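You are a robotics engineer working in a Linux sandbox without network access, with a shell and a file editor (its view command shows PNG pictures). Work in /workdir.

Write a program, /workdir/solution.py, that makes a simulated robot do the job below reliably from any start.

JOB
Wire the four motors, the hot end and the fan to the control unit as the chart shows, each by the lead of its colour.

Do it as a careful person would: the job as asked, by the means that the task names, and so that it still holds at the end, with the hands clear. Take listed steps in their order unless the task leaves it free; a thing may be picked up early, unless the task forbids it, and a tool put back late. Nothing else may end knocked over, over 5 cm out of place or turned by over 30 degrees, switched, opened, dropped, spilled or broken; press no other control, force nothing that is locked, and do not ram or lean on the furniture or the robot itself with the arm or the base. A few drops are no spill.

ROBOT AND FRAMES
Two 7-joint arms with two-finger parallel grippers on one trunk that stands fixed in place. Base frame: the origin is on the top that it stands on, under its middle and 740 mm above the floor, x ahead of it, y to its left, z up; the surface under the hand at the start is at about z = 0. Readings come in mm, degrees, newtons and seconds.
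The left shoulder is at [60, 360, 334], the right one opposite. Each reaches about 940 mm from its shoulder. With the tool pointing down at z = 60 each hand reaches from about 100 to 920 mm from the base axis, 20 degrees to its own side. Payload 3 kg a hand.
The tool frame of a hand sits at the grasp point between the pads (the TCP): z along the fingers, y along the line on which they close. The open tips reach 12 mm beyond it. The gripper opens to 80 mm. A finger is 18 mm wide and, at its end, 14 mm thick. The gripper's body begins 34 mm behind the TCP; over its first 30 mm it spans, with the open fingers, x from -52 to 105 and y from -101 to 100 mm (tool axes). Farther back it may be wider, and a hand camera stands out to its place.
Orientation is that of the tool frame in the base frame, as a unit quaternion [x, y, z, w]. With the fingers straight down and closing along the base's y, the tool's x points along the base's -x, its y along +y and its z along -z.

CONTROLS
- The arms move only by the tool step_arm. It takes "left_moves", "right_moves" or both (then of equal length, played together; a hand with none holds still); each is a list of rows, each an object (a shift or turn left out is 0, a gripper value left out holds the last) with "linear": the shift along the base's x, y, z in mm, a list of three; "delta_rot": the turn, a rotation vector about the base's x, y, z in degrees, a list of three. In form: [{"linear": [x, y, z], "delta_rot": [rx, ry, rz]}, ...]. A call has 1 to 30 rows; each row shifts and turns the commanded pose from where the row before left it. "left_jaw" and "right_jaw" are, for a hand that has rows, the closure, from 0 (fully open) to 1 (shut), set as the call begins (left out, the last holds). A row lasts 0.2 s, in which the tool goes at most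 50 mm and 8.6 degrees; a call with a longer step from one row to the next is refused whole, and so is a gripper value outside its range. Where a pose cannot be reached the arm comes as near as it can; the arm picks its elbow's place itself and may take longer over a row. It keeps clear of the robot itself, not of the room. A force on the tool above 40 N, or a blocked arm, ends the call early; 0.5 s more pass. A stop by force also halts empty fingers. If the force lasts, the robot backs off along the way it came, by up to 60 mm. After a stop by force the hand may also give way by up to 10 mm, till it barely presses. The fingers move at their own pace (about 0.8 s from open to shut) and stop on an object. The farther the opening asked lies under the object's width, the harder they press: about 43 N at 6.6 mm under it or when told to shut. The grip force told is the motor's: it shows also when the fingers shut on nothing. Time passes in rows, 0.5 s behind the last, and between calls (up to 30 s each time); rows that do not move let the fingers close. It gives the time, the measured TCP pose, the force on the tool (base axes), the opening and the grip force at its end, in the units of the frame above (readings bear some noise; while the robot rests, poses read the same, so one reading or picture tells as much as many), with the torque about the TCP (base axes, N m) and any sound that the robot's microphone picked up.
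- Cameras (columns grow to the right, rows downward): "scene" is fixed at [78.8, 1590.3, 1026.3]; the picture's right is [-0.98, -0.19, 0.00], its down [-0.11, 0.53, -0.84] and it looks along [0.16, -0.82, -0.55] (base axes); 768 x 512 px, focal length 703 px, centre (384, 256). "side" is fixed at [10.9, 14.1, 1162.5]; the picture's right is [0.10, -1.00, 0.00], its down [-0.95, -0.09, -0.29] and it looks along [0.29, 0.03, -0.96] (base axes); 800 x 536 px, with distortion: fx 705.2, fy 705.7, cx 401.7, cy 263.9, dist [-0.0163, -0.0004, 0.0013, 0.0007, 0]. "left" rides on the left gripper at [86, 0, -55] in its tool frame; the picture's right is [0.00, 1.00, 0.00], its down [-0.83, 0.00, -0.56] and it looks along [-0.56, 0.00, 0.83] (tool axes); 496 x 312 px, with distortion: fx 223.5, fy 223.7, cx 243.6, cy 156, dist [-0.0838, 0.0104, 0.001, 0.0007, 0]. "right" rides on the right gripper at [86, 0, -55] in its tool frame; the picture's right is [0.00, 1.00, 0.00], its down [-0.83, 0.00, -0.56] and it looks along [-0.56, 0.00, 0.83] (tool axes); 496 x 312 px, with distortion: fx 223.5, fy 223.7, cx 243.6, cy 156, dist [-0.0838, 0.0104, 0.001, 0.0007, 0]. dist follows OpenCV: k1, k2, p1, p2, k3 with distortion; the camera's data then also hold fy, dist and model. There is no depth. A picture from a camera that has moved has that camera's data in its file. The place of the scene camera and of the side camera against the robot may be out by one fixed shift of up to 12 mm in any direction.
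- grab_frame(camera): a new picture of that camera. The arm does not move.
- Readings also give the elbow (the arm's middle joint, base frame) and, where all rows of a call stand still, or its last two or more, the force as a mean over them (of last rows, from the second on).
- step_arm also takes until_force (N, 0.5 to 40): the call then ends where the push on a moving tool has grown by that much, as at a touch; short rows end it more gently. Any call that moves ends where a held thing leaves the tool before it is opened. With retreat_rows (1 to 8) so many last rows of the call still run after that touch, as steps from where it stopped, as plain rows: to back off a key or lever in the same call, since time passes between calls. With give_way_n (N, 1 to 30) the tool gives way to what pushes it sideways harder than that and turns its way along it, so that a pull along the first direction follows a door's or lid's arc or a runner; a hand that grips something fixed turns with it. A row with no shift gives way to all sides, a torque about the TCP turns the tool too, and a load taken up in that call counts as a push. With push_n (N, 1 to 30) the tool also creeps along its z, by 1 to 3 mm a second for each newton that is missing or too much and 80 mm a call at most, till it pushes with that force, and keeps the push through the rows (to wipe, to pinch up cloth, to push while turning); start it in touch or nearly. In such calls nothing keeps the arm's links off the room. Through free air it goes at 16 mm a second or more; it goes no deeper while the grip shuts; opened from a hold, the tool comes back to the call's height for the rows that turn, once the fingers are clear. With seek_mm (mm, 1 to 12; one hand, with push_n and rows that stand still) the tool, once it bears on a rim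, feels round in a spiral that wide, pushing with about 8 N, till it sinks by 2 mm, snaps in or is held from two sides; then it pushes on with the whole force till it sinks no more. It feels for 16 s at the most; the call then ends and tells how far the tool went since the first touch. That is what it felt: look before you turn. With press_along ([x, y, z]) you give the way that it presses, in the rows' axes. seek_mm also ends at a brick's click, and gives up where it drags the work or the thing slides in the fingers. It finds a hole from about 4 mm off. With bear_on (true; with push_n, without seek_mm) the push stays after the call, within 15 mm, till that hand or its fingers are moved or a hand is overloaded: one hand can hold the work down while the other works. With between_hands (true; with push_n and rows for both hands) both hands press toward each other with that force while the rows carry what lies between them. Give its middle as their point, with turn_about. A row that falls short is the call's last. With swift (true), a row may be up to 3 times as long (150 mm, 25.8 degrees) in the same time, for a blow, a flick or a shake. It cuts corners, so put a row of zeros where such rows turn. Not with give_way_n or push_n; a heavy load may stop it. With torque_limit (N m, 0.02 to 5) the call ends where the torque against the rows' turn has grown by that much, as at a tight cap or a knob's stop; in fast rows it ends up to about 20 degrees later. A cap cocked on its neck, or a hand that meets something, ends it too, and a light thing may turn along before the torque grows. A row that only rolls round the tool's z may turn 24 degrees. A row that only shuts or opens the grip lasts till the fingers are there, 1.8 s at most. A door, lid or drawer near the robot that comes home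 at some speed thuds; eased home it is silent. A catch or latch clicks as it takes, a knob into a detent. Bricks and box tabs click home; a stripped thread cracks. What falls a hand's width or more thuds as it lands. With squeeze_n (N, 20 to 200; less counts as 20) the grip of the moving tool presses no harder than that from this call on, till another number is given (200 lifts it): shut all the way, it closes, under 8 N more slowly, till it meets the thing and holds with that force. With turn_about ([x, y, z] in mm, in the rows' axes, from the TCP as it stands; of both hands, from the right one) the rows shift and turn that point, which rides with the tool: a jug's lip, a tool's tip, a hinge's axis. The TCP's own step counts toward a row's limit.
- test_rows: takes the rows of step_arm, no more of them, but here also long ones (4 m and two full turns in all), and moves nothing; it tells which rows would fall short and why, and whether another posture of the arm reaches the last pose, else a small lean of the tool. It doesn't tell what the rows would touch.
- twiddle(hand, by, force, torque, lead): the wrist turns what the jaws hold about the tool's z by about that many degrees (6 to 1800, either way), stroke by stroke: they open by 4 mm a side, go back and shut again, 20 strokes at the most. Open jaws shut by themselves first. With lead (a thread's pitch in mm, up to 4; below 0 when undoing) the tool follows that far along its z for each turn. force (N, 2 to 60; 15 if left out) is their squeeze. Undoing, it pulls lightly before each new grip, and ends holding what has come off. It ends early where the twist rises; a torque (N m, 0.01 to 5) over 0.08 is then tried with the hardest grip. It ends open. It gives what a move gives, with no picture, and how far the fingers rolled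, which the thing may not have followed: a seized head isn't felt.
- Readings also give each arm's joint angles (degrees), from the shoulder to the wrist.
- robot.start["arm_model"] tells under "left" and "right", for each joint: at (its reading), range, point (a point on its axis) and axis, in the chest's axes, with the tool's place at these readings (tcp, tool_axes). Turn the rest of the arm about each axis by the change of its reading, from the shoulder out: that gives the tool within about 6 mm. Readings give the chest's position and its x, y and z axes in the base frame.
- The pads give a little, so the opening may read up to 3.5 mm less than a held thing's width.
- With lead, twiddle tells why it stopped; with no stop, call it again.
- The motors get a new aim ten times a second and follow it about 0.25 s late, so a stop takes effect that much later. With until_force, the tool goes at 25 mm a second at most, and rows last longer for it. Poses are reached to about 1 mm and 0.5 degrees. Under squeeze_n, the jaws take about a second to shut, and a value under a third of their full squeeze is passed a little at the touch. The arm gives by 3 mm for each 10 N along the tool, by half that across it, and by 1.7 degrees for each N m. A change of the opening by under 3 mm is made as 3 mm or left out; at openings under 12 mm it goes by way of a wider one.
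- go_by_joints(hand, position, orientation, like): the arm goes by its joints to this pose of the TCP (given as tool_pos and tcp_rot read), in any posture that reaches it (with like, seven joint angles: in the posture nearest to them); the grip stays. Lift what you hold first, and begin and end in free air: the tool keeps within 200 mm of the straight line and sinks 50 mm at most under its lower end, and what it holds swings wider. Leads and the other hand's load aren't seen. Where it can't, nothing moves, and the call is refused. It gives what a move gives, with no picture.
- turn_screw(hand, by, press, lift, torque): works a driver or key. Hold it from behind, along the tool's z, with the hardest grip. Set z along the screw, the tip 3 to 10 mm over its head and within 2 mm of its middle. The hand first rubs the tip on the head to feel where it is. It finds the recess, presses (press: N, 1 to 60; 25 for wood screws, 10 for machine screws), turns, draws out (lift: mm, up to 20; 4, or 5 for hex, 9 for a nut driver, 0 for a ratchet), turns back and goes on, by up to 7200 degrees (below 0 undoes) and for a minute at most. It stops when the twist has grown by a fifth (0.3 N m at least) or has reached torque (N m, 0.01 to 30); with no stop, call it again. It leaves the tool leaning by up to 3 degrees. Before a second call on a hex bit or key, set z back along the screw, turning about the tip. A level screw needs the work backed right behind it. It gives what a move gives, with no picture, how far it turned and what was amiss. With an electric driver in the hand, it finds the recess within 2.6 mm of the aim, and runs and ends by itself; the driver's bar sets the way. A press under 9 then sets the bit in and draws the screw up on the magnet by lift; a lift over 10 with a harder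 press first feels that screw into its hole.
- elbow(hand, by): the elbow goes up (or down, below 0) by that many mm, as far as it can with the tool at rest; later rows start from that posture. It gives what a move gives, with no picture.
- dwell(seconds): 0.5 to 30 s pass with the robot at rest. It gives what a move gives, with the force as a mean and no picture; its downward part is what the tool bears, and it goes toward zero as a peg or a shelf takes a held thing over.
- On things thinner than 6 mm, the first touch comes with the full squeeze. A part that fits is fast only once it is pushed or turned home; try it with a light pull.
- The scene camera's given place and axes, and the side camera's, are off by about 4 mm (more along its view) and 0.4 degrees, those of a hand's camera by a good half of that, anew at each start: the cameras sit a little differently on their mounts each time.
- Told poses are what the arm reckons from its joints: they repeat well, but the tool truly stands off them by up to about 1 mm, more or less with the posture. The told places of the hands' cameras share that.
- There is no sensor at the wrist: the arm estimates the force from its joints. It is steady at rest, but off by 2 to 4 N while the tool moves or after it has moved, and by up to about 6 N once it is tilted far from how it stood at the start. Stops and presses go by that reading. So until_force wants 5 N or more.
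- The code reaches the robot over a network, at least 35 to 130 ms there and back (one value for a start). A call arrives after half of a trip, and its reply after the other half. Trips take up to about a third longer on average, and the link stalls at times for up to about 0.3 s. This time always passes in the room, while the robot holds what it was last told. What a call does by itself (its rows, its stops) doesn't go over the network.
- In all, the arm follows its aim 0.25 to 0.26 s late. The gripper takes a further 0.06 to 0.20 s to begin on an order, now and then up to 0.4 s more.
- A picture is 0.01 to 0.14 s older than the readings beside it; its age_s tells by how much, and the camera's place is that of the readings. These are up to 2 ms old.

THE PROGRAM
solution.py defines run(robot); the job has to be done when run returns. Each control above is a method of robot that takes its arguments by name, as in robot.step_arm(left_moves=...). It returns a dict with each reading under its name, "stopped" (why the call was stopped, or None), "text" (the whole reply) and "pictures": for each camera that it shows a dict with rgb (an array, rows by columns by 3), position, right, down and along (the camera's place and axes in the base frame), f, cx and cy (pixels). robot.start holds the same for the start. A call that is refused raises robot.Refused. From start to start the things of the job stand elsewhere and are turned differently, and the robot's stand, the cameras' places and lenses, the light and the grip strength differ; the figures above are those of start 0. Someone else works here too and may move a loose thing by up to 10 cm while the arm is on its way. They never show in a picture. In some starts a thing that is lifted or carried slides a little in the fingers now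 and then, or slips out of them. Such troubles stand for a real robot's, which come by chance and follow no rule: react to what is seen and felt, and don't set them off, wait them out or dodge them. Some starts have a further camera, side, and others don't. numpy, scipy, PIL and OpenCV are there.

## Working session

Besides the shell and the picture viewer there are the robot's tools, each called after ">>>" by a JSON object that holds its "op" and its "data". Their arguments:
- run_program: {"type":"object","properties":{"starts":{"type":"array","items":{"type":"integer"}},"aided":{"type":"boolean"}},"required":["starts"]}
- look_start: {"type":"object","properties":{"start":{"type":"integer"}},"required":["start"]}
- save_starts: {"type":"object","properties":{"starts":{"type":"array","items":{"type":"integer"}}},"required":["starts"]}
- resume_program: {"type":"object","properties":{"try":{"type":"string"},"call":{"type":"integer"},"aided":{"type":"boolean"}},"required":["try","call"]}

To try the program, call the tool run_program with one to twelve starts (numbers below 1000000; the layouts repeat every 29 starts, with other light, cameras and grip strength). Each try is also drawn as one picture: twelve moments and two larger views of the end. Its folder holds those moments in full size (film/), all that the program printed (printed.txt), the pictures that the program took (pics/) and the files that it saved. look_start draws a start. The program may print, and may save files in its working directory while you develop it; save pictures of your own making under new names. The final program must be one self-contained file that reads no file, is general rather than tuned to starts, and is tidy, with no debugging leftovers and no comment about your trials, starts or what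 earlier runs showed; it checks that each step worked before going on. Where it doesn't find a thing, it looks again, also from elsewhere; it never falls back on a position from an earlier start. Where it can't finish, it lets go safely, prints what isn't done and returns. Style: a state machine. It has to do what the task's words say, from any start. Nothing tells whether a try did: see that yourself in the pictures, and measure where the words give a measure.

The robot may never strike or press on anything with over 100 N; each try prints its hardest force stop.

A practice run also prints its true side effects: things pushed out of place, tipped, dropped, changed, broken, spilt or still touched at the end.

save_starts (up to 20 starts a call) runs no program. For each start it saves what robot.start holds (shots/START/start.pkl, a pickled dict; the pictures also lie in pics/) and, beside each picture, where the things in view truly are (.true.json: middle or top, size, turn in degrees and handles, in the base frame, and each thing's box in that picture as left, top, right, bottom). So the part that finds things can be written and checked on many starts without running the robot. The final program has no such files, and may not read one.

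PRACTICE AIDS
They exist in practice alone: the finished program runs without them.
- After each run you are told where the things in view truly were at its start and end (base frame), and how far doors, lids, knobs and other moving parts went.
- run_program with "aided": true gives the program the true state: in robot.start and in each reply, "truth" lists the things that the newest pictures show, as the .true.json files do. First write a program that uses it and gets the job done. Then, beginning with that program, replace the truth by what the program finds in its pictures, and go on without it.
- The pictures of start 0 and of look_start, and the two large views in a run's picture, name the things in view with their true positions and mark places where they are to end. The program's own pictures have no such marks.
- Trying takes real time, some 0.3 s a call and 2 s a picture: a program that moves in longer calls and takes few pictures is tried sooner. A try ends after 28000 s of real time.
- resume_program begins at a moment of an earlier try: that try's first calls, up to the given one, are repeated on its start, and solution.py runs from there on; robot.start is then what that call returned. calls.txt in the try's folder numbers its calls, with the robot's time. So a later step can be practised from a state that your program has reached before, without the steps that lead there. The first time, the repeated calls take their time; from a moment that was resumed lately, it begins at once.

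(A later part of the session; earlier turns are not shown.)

View /workdir/view/a.png

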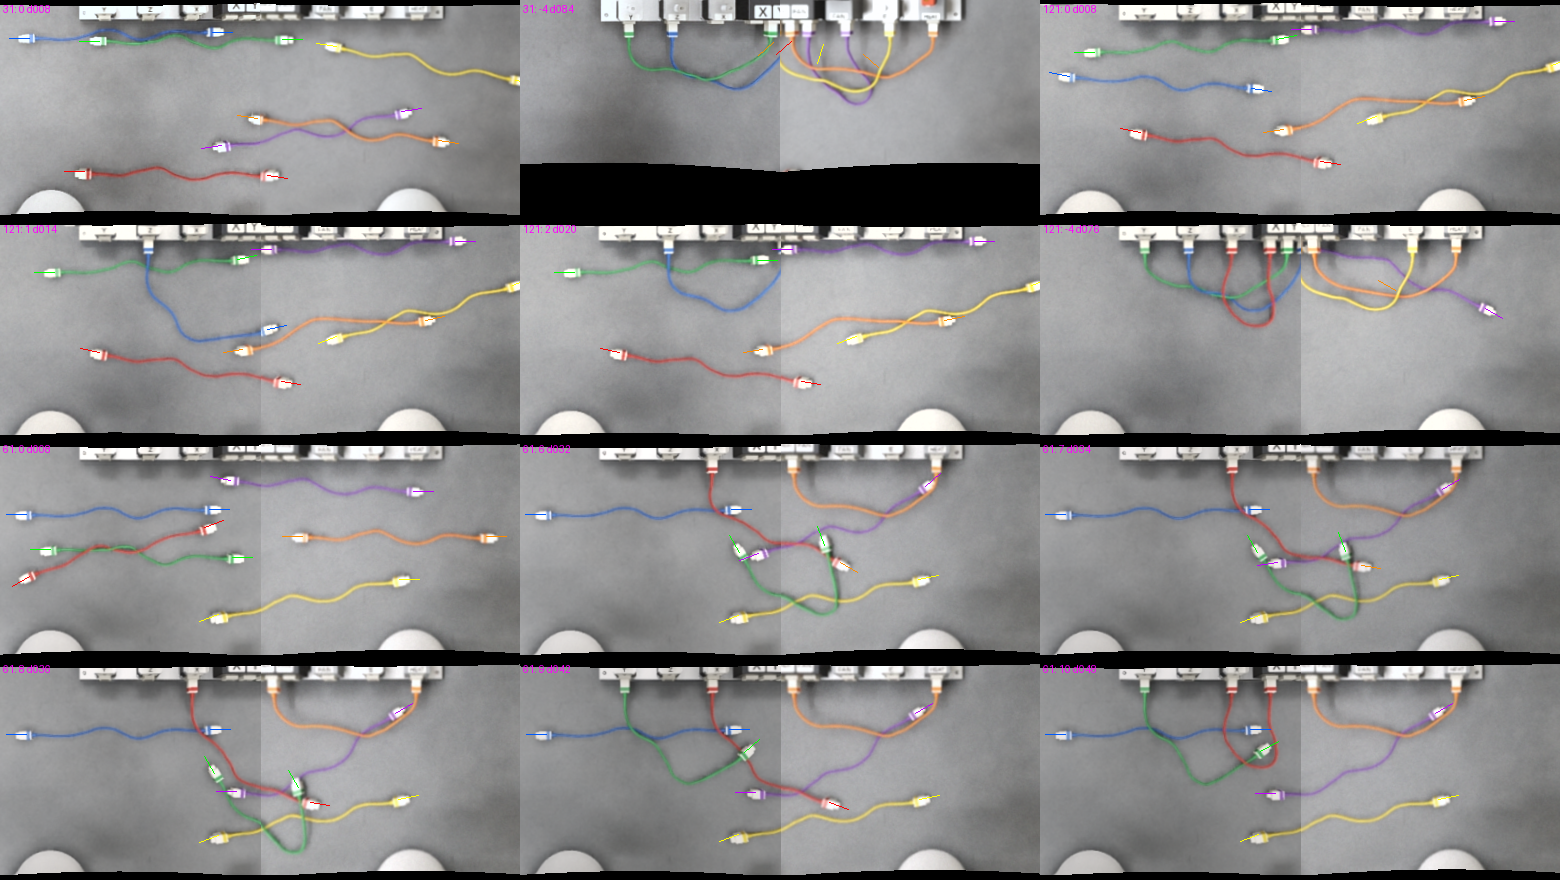

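```bash
cd /workdir && ls && ls dev dev/parts && wc -l dev/parts/* && cat dev/build.sh && cat dev/parts/10_geometry.py dev/parts/20_arm.py
```

```text
__pycache__
dev
pics
runs
shots
solution.py
start0
view
dev:
base.py
build.sh
data.py
ed.py
emu.py
exp_collect.py
exp_ik.py
exp_lim.py
exp_resume.py
geo.py
kin.py
lg.sh
mkresume.py
parts
pv.py
sheet.py
stats.py
svs.py
t_detect.py
t_fit.py
t_h2.py
t_held.py
t_in.py
t_ortho.py
t_plan.py
t_plan2.py
t_rev.py
t_survey.py
t_sw.py
t_w2.py
t_why.py
t_x.py

dev/parts:
10_geometry.py
20_arm.py
30_view.py
32_fit.py
34_plugs.py
36_survey.py
40_plan.py
50_job.py
debug.py
exp_common.py
  125 dev/parts/10_geometry.py
  227 dev/parts/20_arm.py
   68 dev/parts/30_view.py
   84 dev/parts/32_fit.py
  119 dev/parts/34_plugs.py
   57 dev/parts/36_survey.py
  269 dev/parts/40_plan.py
  369 dev/parts/50_job.py
   29 dev/parts/debug.py
   15 dev/parts/exp_common.py
 1362 total
#!/bin/bash
cd /workdir
if [ "$1" = final ]; then cat dev/parts/[0-9]*.py | grep -v '#DBG$' | sed -E "s/\.look\('[a-z]+'\)/.look()/; s/def look\(self, tag=''\)/def look(self)/" > solution.py
else cat dev/parts/[0-9]*.py dev/parts/debug.py $1 > solution.py; fi
python -m py_compile solution.py && wc -l solution.py
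"""Wire the four motors, the hot end and the fan of the test rig to its control unit.

Lengths are in mm and angles in degrees. A yaw is the direction in which a plug's tongue
points, or in which the hand would push a plug that it holds; 0 is the base's x.
"""
from collections import namedtuple

import cv2
import numpy as np
from scipy import ndimage
from scipy.spatial import cKDTree
from scipy.spatial.transform import Rotation

# --------------------------------------------------------------------------- the job

# The wiring chart: a lead's hue, the places of its two sockets along the rig (measured from
# the control unit's middle), the width of its tongues and the hand on its device's side.
Wire = namedtuple('Wire', 'name hue device unit tongue hand')
CHART = {
    'red': Wire('motor X', 2, 150, 80, 12, 'left'),
    'green': Wire('motor Y', 133, 310, 48, 12, 'left'),
    'blue': Wire('motor Z', 220, 230, 16, 12, 'left'),
    'yellow': Wire('motor E', 50, -230, -16, 12, 'right'),
    'orange': Wire('hot end', 24, -310, -48, 8, 'right'),
    'purple': Wire('fan', 272, -150, -80, 8, 'right'),
}
COLOURS = list(CHART)
ENDS = ('device', 'unit')
SIDES = {'left': 1, 'right': -1}

SOCKET_Z = 37.0                 # height of the sockets' middles
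PLUG_Z = 5.5                    # height of the middle of a plug that lies flat
TONGUE = 18.0                   # from a plug's middle to the end of its tongue
UP = np.array([0.0, 0.0, 1.0])


class Setback(Exception):
    """A step did not work out."""


# --------------------------------------------------------------------------- geometry

def turn(yaw=0.0, pitch=0.0, roll=0.0):
    """The axes of a thing that points along yaw, with its nose raised by pitch."""
    (cy, cp, cr), (sy, sp, sr) = (f(np.radians([yaw, pitch, roll])) for f in (np.cos, np.sin))
    return (np.array([[cy, -sy, 0], [sy, cy, 0], [0, 0, 1]])
            @ np.array([[cp, 0, -sp], [0, 1, 0], [sp, 0, cp]])
            @ np.array([[1, 0, 0], [0, cr, -sr], [0, sr, cr]]))


def ahead(yaw):
    return np.array([np.cos(np.radians(yaw)), np.sin(np.radians(yaw)), 0.0])


def bearing(vector):
    return np.degrees(np.arctan2(vector[1], vector[0]))


def unwrap(angle, near=0.0):
    return (angle - near + 180) % 360 - 180 + near


def at_height(point, z):
    return np.array([point[0], point[1], z], float)


def span(a, b):
    """Distance over the table."""
    return float(np.hypot(a[0] - b[0], a[1] - b[1]))


def lattice(*ranges):
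    """All combinations of the given coordinates, as rows."""
    return np.stack(np.meshgrid(*ranges, indexing='ij'), -1).reshape(-1, len(ranges)).astype(float)


class Pose(namedtuple('Pose', 'p yaw tilt', defaults=(0.0, 0.0))):
    """A pose of the tool: fingers down, camera behind, finger tips swung forward by tilt."""

    @property
    def axes(self):
        return turn(self.yaw, self.tilt) * [-1, 1, -1]

    def shifted(self, shift):
        return self._replace(p=self.p + shift)

    def toward(self, other, share):
        return Pose(*(a + share * (b - a) for a, b in zip(self, other)))


class Rig:
    """The rig and what stands round it. Its origin is on the table under the middle of the
    control unit's sockets; x leads into the sockets."""

    HALF_LENGTH = 368
    WALL = -620
    # Boxes as x from, x to, y from, y to, top: plate, unit, devices, pulleys, fan, hot end.
    BOXES = np.array(
        [(4, 90, -HALF_LENGTH, HALF_LENGTH, 20), (2, 90, -104, 104, 61)]
        + [(2, 60, w.device - 22, w.device + 22, 61) for w in CHART.values()]
        + [(20, 38, w.device - 12, w.device + 12, 81) for w in CHART.values() if w.tongue == 12]
        + [(39, 56, -172, -128, 101), (29, 56, -324, -296, 103)], float)

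    def __init__(self, x, y, yaw):
        self.origin, self.yaw, self.axes = np.array([x, y, 0.0]), yaw, turn(yaw)

    def world(self, local):
        return np.asarray(local, float) @ self.axes.T + self.origin

    def local(self, points):
        return (np.asarray(points, float) - self.origin) @ self.axes

    def seat(self, colour, end):
        """Where the middle of a plug is when it is home in this socket."""
        return self.world([-10, getattr(CHART[colour], end), SOCKET_Z])

    def touches(self, points, margin):
        """Does a point come within margin of the rig, the chart behind it or the wall?"""
        x, y, z = self.local(points).T[:, :, None]
        x0, x1, y0, y1, top = self.BOXES.T
        rig = (x > x0 - margin) & (x < x1 + margin) & (y > y0 - margin) & (y < y1 + margin) \
            & (z < top + margin)
        chart = (x > 80 + 0.35 * z - margin) & (abs(y) < 340) & (z < 320)
        return bool(rig.any() or chart.any() or (y < self.WALL + 15 + margin).any())


# --------------------------------------------------------------------------- the arms

class Arm:
    """An arm with its hand: a model to try moves on, and the moves themselves."""

    # Points on the hand's outside, in the tool frame: fingers, body, motor block, camera, wrist.
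    HULL = np.vstack([
        lattice([-9, 9], [-27, -9, 9, 27], [12, -12]),
        lattice([-22, 0, 22], np.linspace(-101, 101, 15), [-34]),
        lattice([-30, 30], [-101, 101], [-90]),
        lattice([-52, -37], [-16, 0, 16], [-44]),
        lattice([60, 85, 105], [-24, 0, 24], [-38]),
        lattice([-60, 60], [-60, 60], [-150, -300])])
    STILL = [{'linear': [0, 0, 0]}]

    def __init__(self, robot, name):
        self.robot, self.name, self.side = robot, name, SIDES[name]
        self.reading = robot.start
        self.rig = None
        self.neighbour = np.zeros((0, 4))
        self.mount = np.zeros(3)
        model, chest = robot.start['arm_model'][name], np.array(robot.start['chest position'])
        self.rest = np.array(model['at'])
        self.limits = np.array(model['range']).T
        self.pivots = np.array(model['point']) + chest
        self.hinges = np.array(model['axis']) / np.linalg.norm(model['axis'], axis=1)[:, None]
        self.rest_tcp = np.array(model['tcp']) + chest
        self.rest_axes = np.array(model['tool_axes']).T
        self.shoulder = self.pivots[0]

    # ---- readings

    def read(self, what):
        return self.reading[f'{self.name}_{what}']

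    @property
    def joints(self):
        return np.array(self.read('joint angles'))

    @property
    def axes(self):
        return Rotation.from_quat(self.read('tcp_rot')).as_matrix()

    @property
    def pose(self):
        p, axes = np.array(self.read('tool_pos')), self.axes
        yaw = unwrap(bearing(axes[:, 1]) - 90, self.easy_yaw(p))
        return Pose(p, yaw, np.degrees(np.arctan2(axes[:, 2] @ ahead(yaw), -axes[2, 2])))

    def heard(self, sound):
        return sound in str(self.reading.get('heard'))

    # ---- the model

    def easy_yaw(self, p):
        """The yaw at p with the wrist in the middle of its range."""
        return bearing(p - self.shoulder) + self.side * self.limits[:, 6].mean()

    def chain(self, joints):
        """The tool's place and axes and the joints' places and axes in this posture."""
        turns = Rotation.from_rotvec(self.hinges * np.radians(joints - self.rest)[:, None])
        axes, shift, pivots, hinges = np.eye(3), np.zeros(3), [], []
        for pivot, hinge, rotation in zip(self.pivots, self.hinges, turns.as_matrix()):
            pivots.append(axes @ pivot + shift)
            hinges.append(axes @ hinge)
            shift = shift + axes @ (pivot - rotation @ pivot)
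            axes = axes @ rotation
        return axes @ self.rest_tcp + shift, axes @ self.rest_axes, np.array(pivots), np.array(hinges)

    def follow(self, joints, pose, rounds=5, ease=1.0):
        """The nearest posture with the tool at pose, or None if that is out of range.
        ease tells how readily each joint moves."""
        goal = pose.axes
        for _ in range(rounds):
            tcp, axes, pivots, hinges = self.chain(joints)
            error = np.r_[(pose.p - tcp) / 500, Rotation.from_matrix(goal @ axes.T).as_rotvec()]
            if abs(error).max() < 0.002:
                break
            jacobian = ease * np.vstack([np.cross(hinges, tcp - pivots).T / 500, hinges.T])
            step = ease * np.degrees(jacobian.T @ np.linalg.solve(jacobian @ jacobian.T + 5e-4 * np.eye(6), error))
            joints = joints + step * min(1.0, 25 / abs(step).max())
        inside = (joints > self.limits[0] + 3).all() and (joints < self.limits[1] - 3).all()
        return joints if inside and abs(error).max() < 0.02 and joints[3] > 45 else None

    def posture(self, pose):
        """A posture for pose with the elbow up and the forearm hardly rolled, or None."""
        azimuth = bearing(pose.p - self.shoulder)
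        seed = np.array([-self.side * azimuth, 0, 0, 140, 0, 40, self.side * (pose.yaw - azimuth)])
        return self.follow(seed, pose, rounds=20, ease=np.array([1, 1, 1, 1, 0.15, 1, 1]))

    def entry(self, poses):
        """The posture at the first pose from which the arm ends up best placed at the last."""
        joints = self.posture(poses[-1])
        for pose in self.steps(poses[-1], poses[-2::-1], 45):
            if joints is not None:
                joints = self.follow(joints, pose)
        return joints

    def outward(self, pose, most=np.inf, radius=345):
        """The pose, moved away from the shoulder to where the arm is not folded up tight."""
        lack = np.clip(radius + 3 * max(pose.tilt, 0) - span(pose.p, self.shoulder), 0, most)
        return pose.shifted(lack * ahead(bearing(pose.p - self.shoulder)))

    def eased(self, pose):
        """The pose, turned as far as it takes to leave the wrist some play."""
        middle = self.easy_yaw(pose.p)
        return pose._replace(yaw=np.clip(pose.yaw, middle - 140, middle + 140))

    def balls(self, joints):
        """The whole arm as balls (x, y, z, radius), for the other arm to keep off."""
        tcp, axes, pivots, _ = self.chain(joints)
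        spine = [at_height(self.shoulder, 0), self.shoulder, pivots[3], pivots[5], tcp - 60 * axes[:, 2]]
        centres = np.vstack([np.linspace(a, b, 8) for a, b in zip(spine, spine[1:])])
        return np.column_stack([centres, np.repeat([112, 112, 85, 120], 8)])

    def fits(self, pose, margin):
        """Does the hand keep off the rig, the chart, the wall, the post and both arms?"""
        return self.is_clear(pose.p + self.HULL @ pose.axes.T, margin)

    def is_clear(self, hull, margin):
        post = (hull[:, 0] < 85 + margin) & (abs(hull[:, 1]) < 60 + margin)
        base = (np.hypot(*(hull - self.shoulder)[:, :2].T) < 112 + margin) & (hull[:, 2] < 450)
        neighbour = np.linalg.norm(hull[:, None] - self.neighbour[:, :3], axis=2) < self.neighbour[:, 3] + margin
        return not (post.any() or base.any() or neighbour.any() or (self.rig and self.rig.touches(hull, margin)))

    def is_free(self, joints, margin):
        """Does the hand fit in this posture, with the elbow and the wrist off the wall?"""
        if joints is None:
            return False
        tcp, axes, pivots, _ = self.chain(joints)
        return (self.is_clear(tcp + self.HULL @ axes.T, margin)
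                and not (self.rig and self.rig.local(pivots[3:])[:, 1].min() < Rig.WALL + 98))

    @staticmethod
    def steps(start, poses, stride):
        """Poses a row apart, in straight lines from start through poses."""
        out = []
        for pose in poses:
            count = max(np.linalg.norm(pose.p - start.p) / stride,
                        np.hypot(pose.yaw - start.yaw, pose.tilt - start.tilt) / 7.5)
            count = int(count) + 1
            out += [start.toward(pose, (k + 1) / count) for k in range(count)]
            start = pose
        return out

    def can_glide(self, joints, poses, margin=4.0):
        """Can the tool start at the first pose and go through the others in straight lines?"""
        for pose in [poses[0]] + self.steps(poses[0], poses[1:], 45):
            if joints is not None:
                joints = self.follow(joints, pose)
            if not self.is_free(joints, margin):
                return False
        return True

    def route(self, start, goal, depth=2):
        """The stations by which the arm can go by its joints from start to goal, or None.
        Each of these is a pose with its posture."""
        if not self.is_free(goal[1], 2):
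            return None
        if all(self.is_free(joints, 8) for joints in np.linspace(start[1], goal[1], 11)[1:-1]):
            return [goal]
        if depth:
            pose = self.outward(start[0].toward(goal[0], 0.5).shifted(30 * UP))
            first = self.route(start, (pose, self.posture(pose)), depth - 1)
            second = first and self.route(first[-1], goal, depth - 1)
            if second:
                return first + second
        return None

    # ---- moves

    def call(self, control, **arguments):
        try:
            self.reading = getattr(self.robot, control)(**arguments)
        except self.robot.Refused as refusal:
            raise Setback(f'the {self.name} arm refused a move: {refusal}') from None
        return self.reading

    def play(self, rows, **options):
        return self.call('step_arm', **{f'{self.name}_moves': rows}, **options)

    def check_arrival(self, pose):
        if self.reading['stopped'] or np.linalg.norm(self.pose.p - pose.p) > 8:
            raise Setback(f'the {self.name} arm did not arrive: {self.reading["stopped"] or "out of reach"}')

    def travel(self, *poses):
        """Go to the first pose through free air: by the joints, to end in a fresh posture from
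        which the other poses can be reached, or else straight."""
        pose = poses[0]
        try:
            for station, joints in self.route((self.pose, self.joints), (pose, self.entry(poses))) or []:
                self.call('go_by_joints', hand=self.name, position=station.p.tolist(), like=joints.tolist(),
                          orientation=Rotation.from_matrix(station.axes).as_quat().tolist())
                self.check_arrival(station)
            self.check_arrival(pose)
        except Setback:
            print('  travel fallback', self.name, self.pose, pose)  #DBG
            if not self.can_glide(self.joints, [self.pose, pose], margin=0):
                raise
            self.glide(pose)

    def glide(self, *poses, stride=45.0, until_force=None):
        """Go through poses in straight lines. With until_force, tell whether a touch ended it."""
        rows, p, axes = [], self.pose.p, self.axes
        for pose in self.steps(self.pose, poses, stride):
            rows.append({'linear': (pose.p - p).tolist(),
                         'delta_rot': Rotation.from_matrix(pose.axes @ axes.T).as_rotvec(degrees=True).tolist()})
            p, axes = pose.p, pose.axes
        options = {'until_force': until_force} if until_force else {}
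        for first in range(0, len(rows), 30):
            if self.play(rows[first:first + 30], **options)['stopped']:
                break
        if until_force and self.reading['stopped']:
            return True
        self.check_arrival(poses[-1])
        return False

    def grip(self, opening):
        """Drive the jaws to this opening and tell where they stopped."""
        self.play(self.STILL, **{f'{self.name}_jaw': 1 - opening / 80})
        return self.read('width')

    def look(self, tag=''):
        picture = self.robot.grab_frame(camera=self.name)
        dump(self, picture, tag)  #DBG
        return View(picture['pictures'][self.name], self.axes @ self.mount)
```

```bash
cd /workdir && cat dev/parts/40_plan.py
```

```text
# --------------------------------------------------------------------------- planning

# A grip: how far behind and above the plug's middle the tool is, and how far it is tilted.
Grip = namedtuple('Grip', 'back above tilt')
# A task. 'wire': carry the plug along path and plug it in at end. 'shift': put it down at the
# end of path. 'sweep': push the cable along path. 'press': press the plug at end home.
Task = namedtuple('Task', 'kind arm colour end path plug grip', defaults=(None,) * 4)

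FINGER_PRINTS = lattice([-9, 0, 9], [-27, -21, -15, -9, 9, 15, 21, 27], [0])
LEAD_SPAN = 335                 # the plugs of a lead can lie this far apart with some slack
HANG_Z = 450                    # with one plug this high, the other hangs clear of everything
SWEEP_Z = 14.0                  # the tool's height with the finger tips just off the table
STAND_OFF = 24                  # how far before its seat a plug is lined up


def cheapest(option):
    """The key to sort options by; each begins with its cost."""
    return option[0]


def least_tilt(colour, end):
    """The hot end and the fan stand so high that the hand has to lean back from them."""
    return 12.0 if end == 'device' and CHART[colour].tongue < 12 else 0.0


def approach(arm, plug, grip):
    """The poses on the way down to a plug: two to look from, one just above it, the grasp."""
    yaw = unwrap(plug.yaw, arm.easy_yaw(plug.p))
    grasp = Pose(plug.p - grip.back * ahead(yaw) + grip.above * UP, yaw, grip.tilt + np.clip(plug.pitch, -6, 6))
    return [arm.outward(grasp.shifted(110 * UP), 45), arm.outward(grasp.shifted(38 * UP), 18),
            grasp.shifted(12 * UP), grasp]


def in_hand(plug, grip):
    """The plug's pose in the hand's upright frame when it is held with this grip."""
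    return Plug(plug.colour, turn(0, -grip.tilt) @ [grip.back, 0, -grip.above], 0.0, 1.0, -grip.tilt)


def docking(arm, held, end):
    """The poses that bring a held plug over its socket, before it and home."""
    rig = arm.rig
    tilt = np.clip(-held.pitch, least_tilt(held.colour, end), 21)
    tongue = held.p + turn(0, held.pitch) @ [TONGUE, 0, 0]
    home = Pose(rig.seat(held.colour, end) + TONGUE * ahead(rig.yaw) - turn(rig.yaw, tilt) @ tongue, rig.yaw, tilt)
    before = home.shifted(-STAND_OFF * ahead(rig.yaw))
    return [before.shifted(55 * UP), before, home]


class Planner:
    """Chooses the next task from a survey. Every move is tried on the arm's model first."""

    def __init__(self, survey, arms, seated, tried, moved):
        self.survey, self.rig, self.arms = survey, survey.rig, arms
        self.seated, self.tried, self.moved = seated, tried, moved

    def open_ends(self, colour):
        return [end for end in ENDS if (colour, end) not in self.seated]

    def next_task(self):
        options = [option for colour in COLOURS for option in self.options(colour)]
        options = [(cost + 250 * len({other.colour for _, other in options if self.buries(task, other)}), task)
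                   for cost, task in options]
        print('  options', [(round(c), t.colour, t.arm.name[0], t.end or t.kind) for c, t in sorted(options, key=lambda o: o[0])])  #DBG
        for c, t in sorted(options, key=lambda o: o[0])[:1]: print('  plan', t.arm.name, t.colour, t.end or t.kind, round(c), t.plug and (t.plug.p[:2].round(), t.plug.yaw), t.grip)  #DBG
        return min(options, key=cheapest)[1] if options else None

    def options(self, colour):
        """What can be done for a lead, as (cost, task). A lead that is begun comes first. Then
        come those near the rig that have to be moved, before any wiring lies over them, and
        then the others, the nearest to the rig first."""
        ends, cable = self.open_ends(colour), self.survey.cables[colour]
        if not ends or not len(cable):
            return
        plugs = sorted(self.survey.plugs[colour], key=lambda plug: self.setbacks(colour, plug.p) / 1500 - plug.match)
        plugs, begun = plugs[:len(ends)], len(ends) == 1
        depth = -self.rig.local(cable)[:, 0].mean()
        base = 0 if begun else 0.3 * depth + 20 * min(self.survey.breaks[colour], 2) + self.landings(colour)[0][0]
        takers = sorted(((self.crowding(plug) + self.setbacks(colour, plug.p) + 70 * (name != CHART[colour].hand), arm, plug)
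                         for name, arm in self.arms.items() for plug in plugs), key=cheapest)

        def first_planned(plan, end):
            planned = ((trouble, plan(arm, plug, grip)) for trouble, arm, plug in takers for grip in self.grips(plug, end))
            return next((entry for entry in planned if entry[1]), (0, None))

        trouble, wiring = first_planned(self.wire_second if begun else self.wire_first, ends[0])
        if wiring:
            yield base + trouble - 1000 * (begun and trouble < 210), wiring
            if trouble < 210:
                return
        elif begun or depth < 150:
            base -= 700
        base += 200 * self.moved.count(colour)
        trouble, shift = first_planned(self.shift, None)
        if shift:
            yield base + 150 + trouble, shift
        sweep = self.sweep(colour, plugs)
        if sweep:
            yield base + 330, sweep

    # ---- what is in the way

    def buries(self, task, other):
        """Would the lead that this task begins come to lie round the plug that the other needs?"""
        if task.end != 'device' or other.plug is None or other.colour == task.colour:
            return False
        wire, (x, y, _) = CHART[task.colour], self.rig.local(other.plug.p)
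        width = abs(wire.device - wire.unit)
        return x > 0.25 * width - 245 and abs(y - (wire.device + wire.unit) / 2) < width / 2 + 30

    def is_trapped(self, colour):
        """Does a lead that is plugged in lie across this one?"""
        fixed = [other for other in COLOURS if len(self.open_ends(other)) < 2]
        return self.survey.room(self.survey.cables[colour], colour, cables=fixed) < 10

    def is_pinned(self, plug):
        """Does another lead lie across the plug or its tongue?"""
        return self.survey.room(plug.p + lattice(np.arange(-8, 21, 4), [-3, 3], [0]) @ turn(plug.yaw).T, plug.colour) < 4

    def setbacks(self, colour, place):
        """A cost for trying again what has been tried at this place."""
        return 110 * sum(other == colour and span(place, p) < 25 for other, p in self.tried)

    def finger_room(self, plug, cables=COLOURS):
        return self.survey.room(plug.p + (FINGER_PRINTS - [4, 0, 0]) @ turn(plug.yaw).T, plug.colour, cables)

    def crowding(self, plug):
        """A cost for other plugs or cables under the fingers, and for a cable across the plug."""
        return 400 * (self.finger_room(plug, cables=()) < 3) + 120 * self.is_pinned(plug) + 25 * (self.finger_room(plug) < 5)

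    def grips(self, plug, end):
        """The grips to try, the last one for a plug close to the rig. A tilted hand takes a plug
        by its rear, and any hand takes it higher up where a cable lies beside it."""
        above = 11.5 if self.finger_room(plug) < 5 else 10.3
        return [Grip(9, above, 9) if least_tilt(plug.colour, end) else Grip(2, above, 0), Grip(8, above, 15)]

    def clutter(self, plug):
        """A cost for the plugs and cables near a place where this plug would come to lie."""
        body = plug.p + lattice([-15, 0, 15], [-8, 8], [0]) @ turn(plug.yaw).T
        return (3 * max(45 - self.survey.room(body, plug.colour, cables=()), 0)
                + 1.5 * max(30 - self.survey.room(body, plug.colour), 0))

    def slack(self, colour, place):
        """How far a plug there would be inside the area where its own hand can take it, up to 30."""
        return min(span(place, self.arms[CHART[colour].hand].shoulder) - 300,
                   -110 - self.rig.local(place)[0], place[0] - 190, 30)

    # ---- tasks

    @staticmethod
    def feasible(arm, down, onward=()):
        """Can the arm get to the first pose of down, go down, and go on from there?"""
        joints = arm.entry(down)
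        return arm.can_glide(joints, [*down, *onward]) and arm.route((arm.pose, arm.joints), (down[0], joints))

    def landings(self, colour):
        """Places (cost, plug) for a lead's free plug while the other is at its device, the best
        first. A lead that has to bend on leaving the socket does not reach so far."""
        socket, side = at_height(self.rig.seat(colour, 'device'), PLUG_Z), SIDES[CHART[colour].hand]
        found = []
        for angle in range(110, 181, 3):
            yaw = self.rig.yaw - side * angle
            plug = Plug(colour, socket + np.interp(angle, [110, 160], [295, LEAD_SPAN]) * ahead(yaw), yaw, 1)
            found.append((2 * (30 - self.slack(colour, plug.p)) + self.clutter(plug) + 0.1 * (angle - 110), plug))
        return sorted(found, key=cheapest)

    def wire_first(self, arm, plug, grip):
        """Peel the lead off the table until it hangs, then lay it out towards its device."""
        down, dock = approach(arm, plug, grip), docking(arm, in_hand(plug, grip), 'device')
        if not self.feasible(arm, down):
            return None
        middle = self.survey.cables[plug.colour].mean(0)
        for _, landing in self.landings(plug.colour)[:6]:
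            yaw = unwrap(landing.yaw + 180)
            lay = [Pose(at_height(landing.p + forward * ahead(yaw), z), yaw)
                   for forward, z in [(70, HANG_Z), (90, 340), (180, 270), (270, 160)]]
            top = Pose(at_height([max(middle[0], 320), middle[1]], HANG_Z), down[0].yaw + 0.3 * (yaw - down[0].yaw))
            path = [arm.eased(pose) for pose in [arm.outward(top, radius=430)] + lay]
            if self.feasible(arm, down, down[2::-2] + path + dock):
                return Task('wire', arm, plug.colour, 'device', path, plug, grip)
        return None

    def winding(self, plug):
        """The plug's yaw, counted so that turning it to 0 leaves no twist in a begun lead."""
        side = SIDES[CHART[plug.colour].hand] * (1 if (plug.colour, 'device') in self.seated else -1)
        return unwrap(plug.yaw, -90 * side)

    def wire_second(self, arm, plug, grip):
        """Bring the free plug of a begun lead round to its socket."""
        end, = self.open_ends(plug.colour)
        down, dock = approach(arm, plug, grip), docking(arm, in_hand(plug, grip), end)
        if abs(down[0].yaw - self.winding(plug)) > 1:
            return None
        path = [arm.outward(down[0].toward(dock[0].shifted(-50 * ahead(self.rig.yaw)), 0.6))]
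        if self.feasible(arm, down, down[2::-2] + path + dock):
            return Task('wire', arm, plug.colour, end, path, plug, grip)
        return None

    def resting_path(self, arm, joints, held, start, winding):
        """A way from start to a free place on the table where the lead's own hand can take
        the held plug again. Turning the hand by -winding points the plug at the rig."""
        colour, own = held.colour, self.arms[CHART[held.colour].hand]
        anchors = [self.rig.seat(colour, end) for end in ENDS if (colour, end) in self.seated]
        found = []
        for x, y, share in lattice([-70, -100, -135, -170, -205], np.arange(-320, 321, 40), [0, 0.5, 1]):
            plug = Plug(colour, self.rig.world([x, y, PLUG_Z]), (1 - share) * winding, 1)
            slack = min(span(plug.p, own.shoulder) - 320, 25)
            if slack > 0 and all(span(plug.p, anchor) < LEAD_SPAN - 20 for anchor in anchors):
                cost = 0.15 * span(plug.p, start.p) + 0.1 * share * abs(winding) + 30 * (x > -130) - slack
                found.append((cost + self.clutter(plug) + self.setbacks(colour, plug.p), plug))
        for _, plug in sorted(found, key=cheapest)[:60]:
            yaw = start.yaw + plug.yaw - winding
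            rest = Pose(plug.p - turn(yaw, start.tilt) @ held.p, yaw, start.tilt)
            path = [arm.outward(rest.shifted(110 * UP)), rest.shifted(30 * UP), rest]
            again = approach(own, plug, self.grips(plug, self.open_ends(colour)[0])[0])
            if own.can_glide(own.entry(again), again, margin=10) and arm.can_glide(joints, [start] + path):
                return path
        return None

    def shift(self, arm, plug, grip):
        """Move a plug to where it can be wired."""
        down = approach(arm, plug, grip)
        if not self.feasible(arm, down):
            return None
        winding = self.winding(plug) if len(self.open_ends(plug.colour)) == 1 else unwrap(plug.yaw)
        path = self.resting_path(arm, arm.entry(down), in_hand(plug, grip), down[0], winding)
        return path and Task('shift', arm, plug.colour, None, path, plug, grip)

    def strokes(self, colour, plugs):
        """Strokes (cost, from, to) across a cable that would draw a plug to the open table.
        They keep off the leads that are plugged in, and off this one where it rises to a socket."""
        fixed = [np.full((1, 3), 1e4)]
        for other, cable in self.survey.cables.items():
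            if len(self.open_ends(other)) < 2:
                fixed.append(cable[cable[:, 2] > PLUG_Z] if other == colour else cable)
        fixed = cKDTree(np.vstack(fixed)[:, :2])
        everything = cKDTree(np.vstack(list(self.survey.cables.values()))[:, :2])
        prints = lattice([-5, 2, 9], [-14, -7, 0, 7, 14], [0]) @ self.rig.axes.T
        for point in self.survey.cables[colour][::5]:
            plug = min((plug.p for plug in plugs), key=lambda p: span(p, point), default=point)
            behind = span(point, plug)
            for sense, gap in lattice([-1, 1], [11, 14, 18, 24, 40]):
                way = sense * ahead(self.rig.yaw)
                start = at_height(point - gap * way, SWEEP_Z)
                room = everything.query((start + prints)[:, :2])[0].min()
                if room < 1.5 or self.survey.room(start + prints, None, cables=()) < 4:
                    continue
                cost = 0.3 * abs(behind - 80) + 40 * (behind < 35) - 6 * min(room, 9) + 0.2 * gap + self.setbacks(colour, start)
                for length in (35, 55, 80, 110, 140):
                    stop = start + (gap + length - 10) * way
                    if fixed.query(np.linspace(start, stop, 15)[:, :2])[0].min() < 28:
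                        break
                    drawn = plug + np.clip(1.05 - behind / 400, 0.3, 1) * length * way
                    yield cost - 1.5 * self.slack(colour, drawn) + 0.1 * length, start, stop

    def sweep(self, colour, plugs):
        """Push the cable, and with it a plug that no hand can take, with shut fingers."""
        strokes = [(cost + 30 * (arm.name != CHART[colour].hand), arm, start, end)
                   for cost, start, end in self.strokes(colour, plugs) for arm in self.arms.values()
                   if all(295 < span(p, arm.shoulder) < 790 for p in (start, end))]
        for _, arm, start, end in sorted(strokes, key=cheapest)[:1500]:
            for yaw, tilt in [(0, 0), (0, 13), (-90 * arm.side, 0)]:
                low = Pose(start + 0.14 * tilt * UP, self.rig.yaw + yaw, tilt)
                stop = Pose(end, low.yaw)
                down = [arm.outward(low.shifted(110 * UP), 45), low.shifted(22 * UP), low]
                if arm.fits(low, 4) and arm.fits(stop, 4) and self.feasible(arm, down, [stop, stop.shifted(25 * UP)]):
                    return Task('sweep', arm, colour, None, down + [stop])
        return None
```

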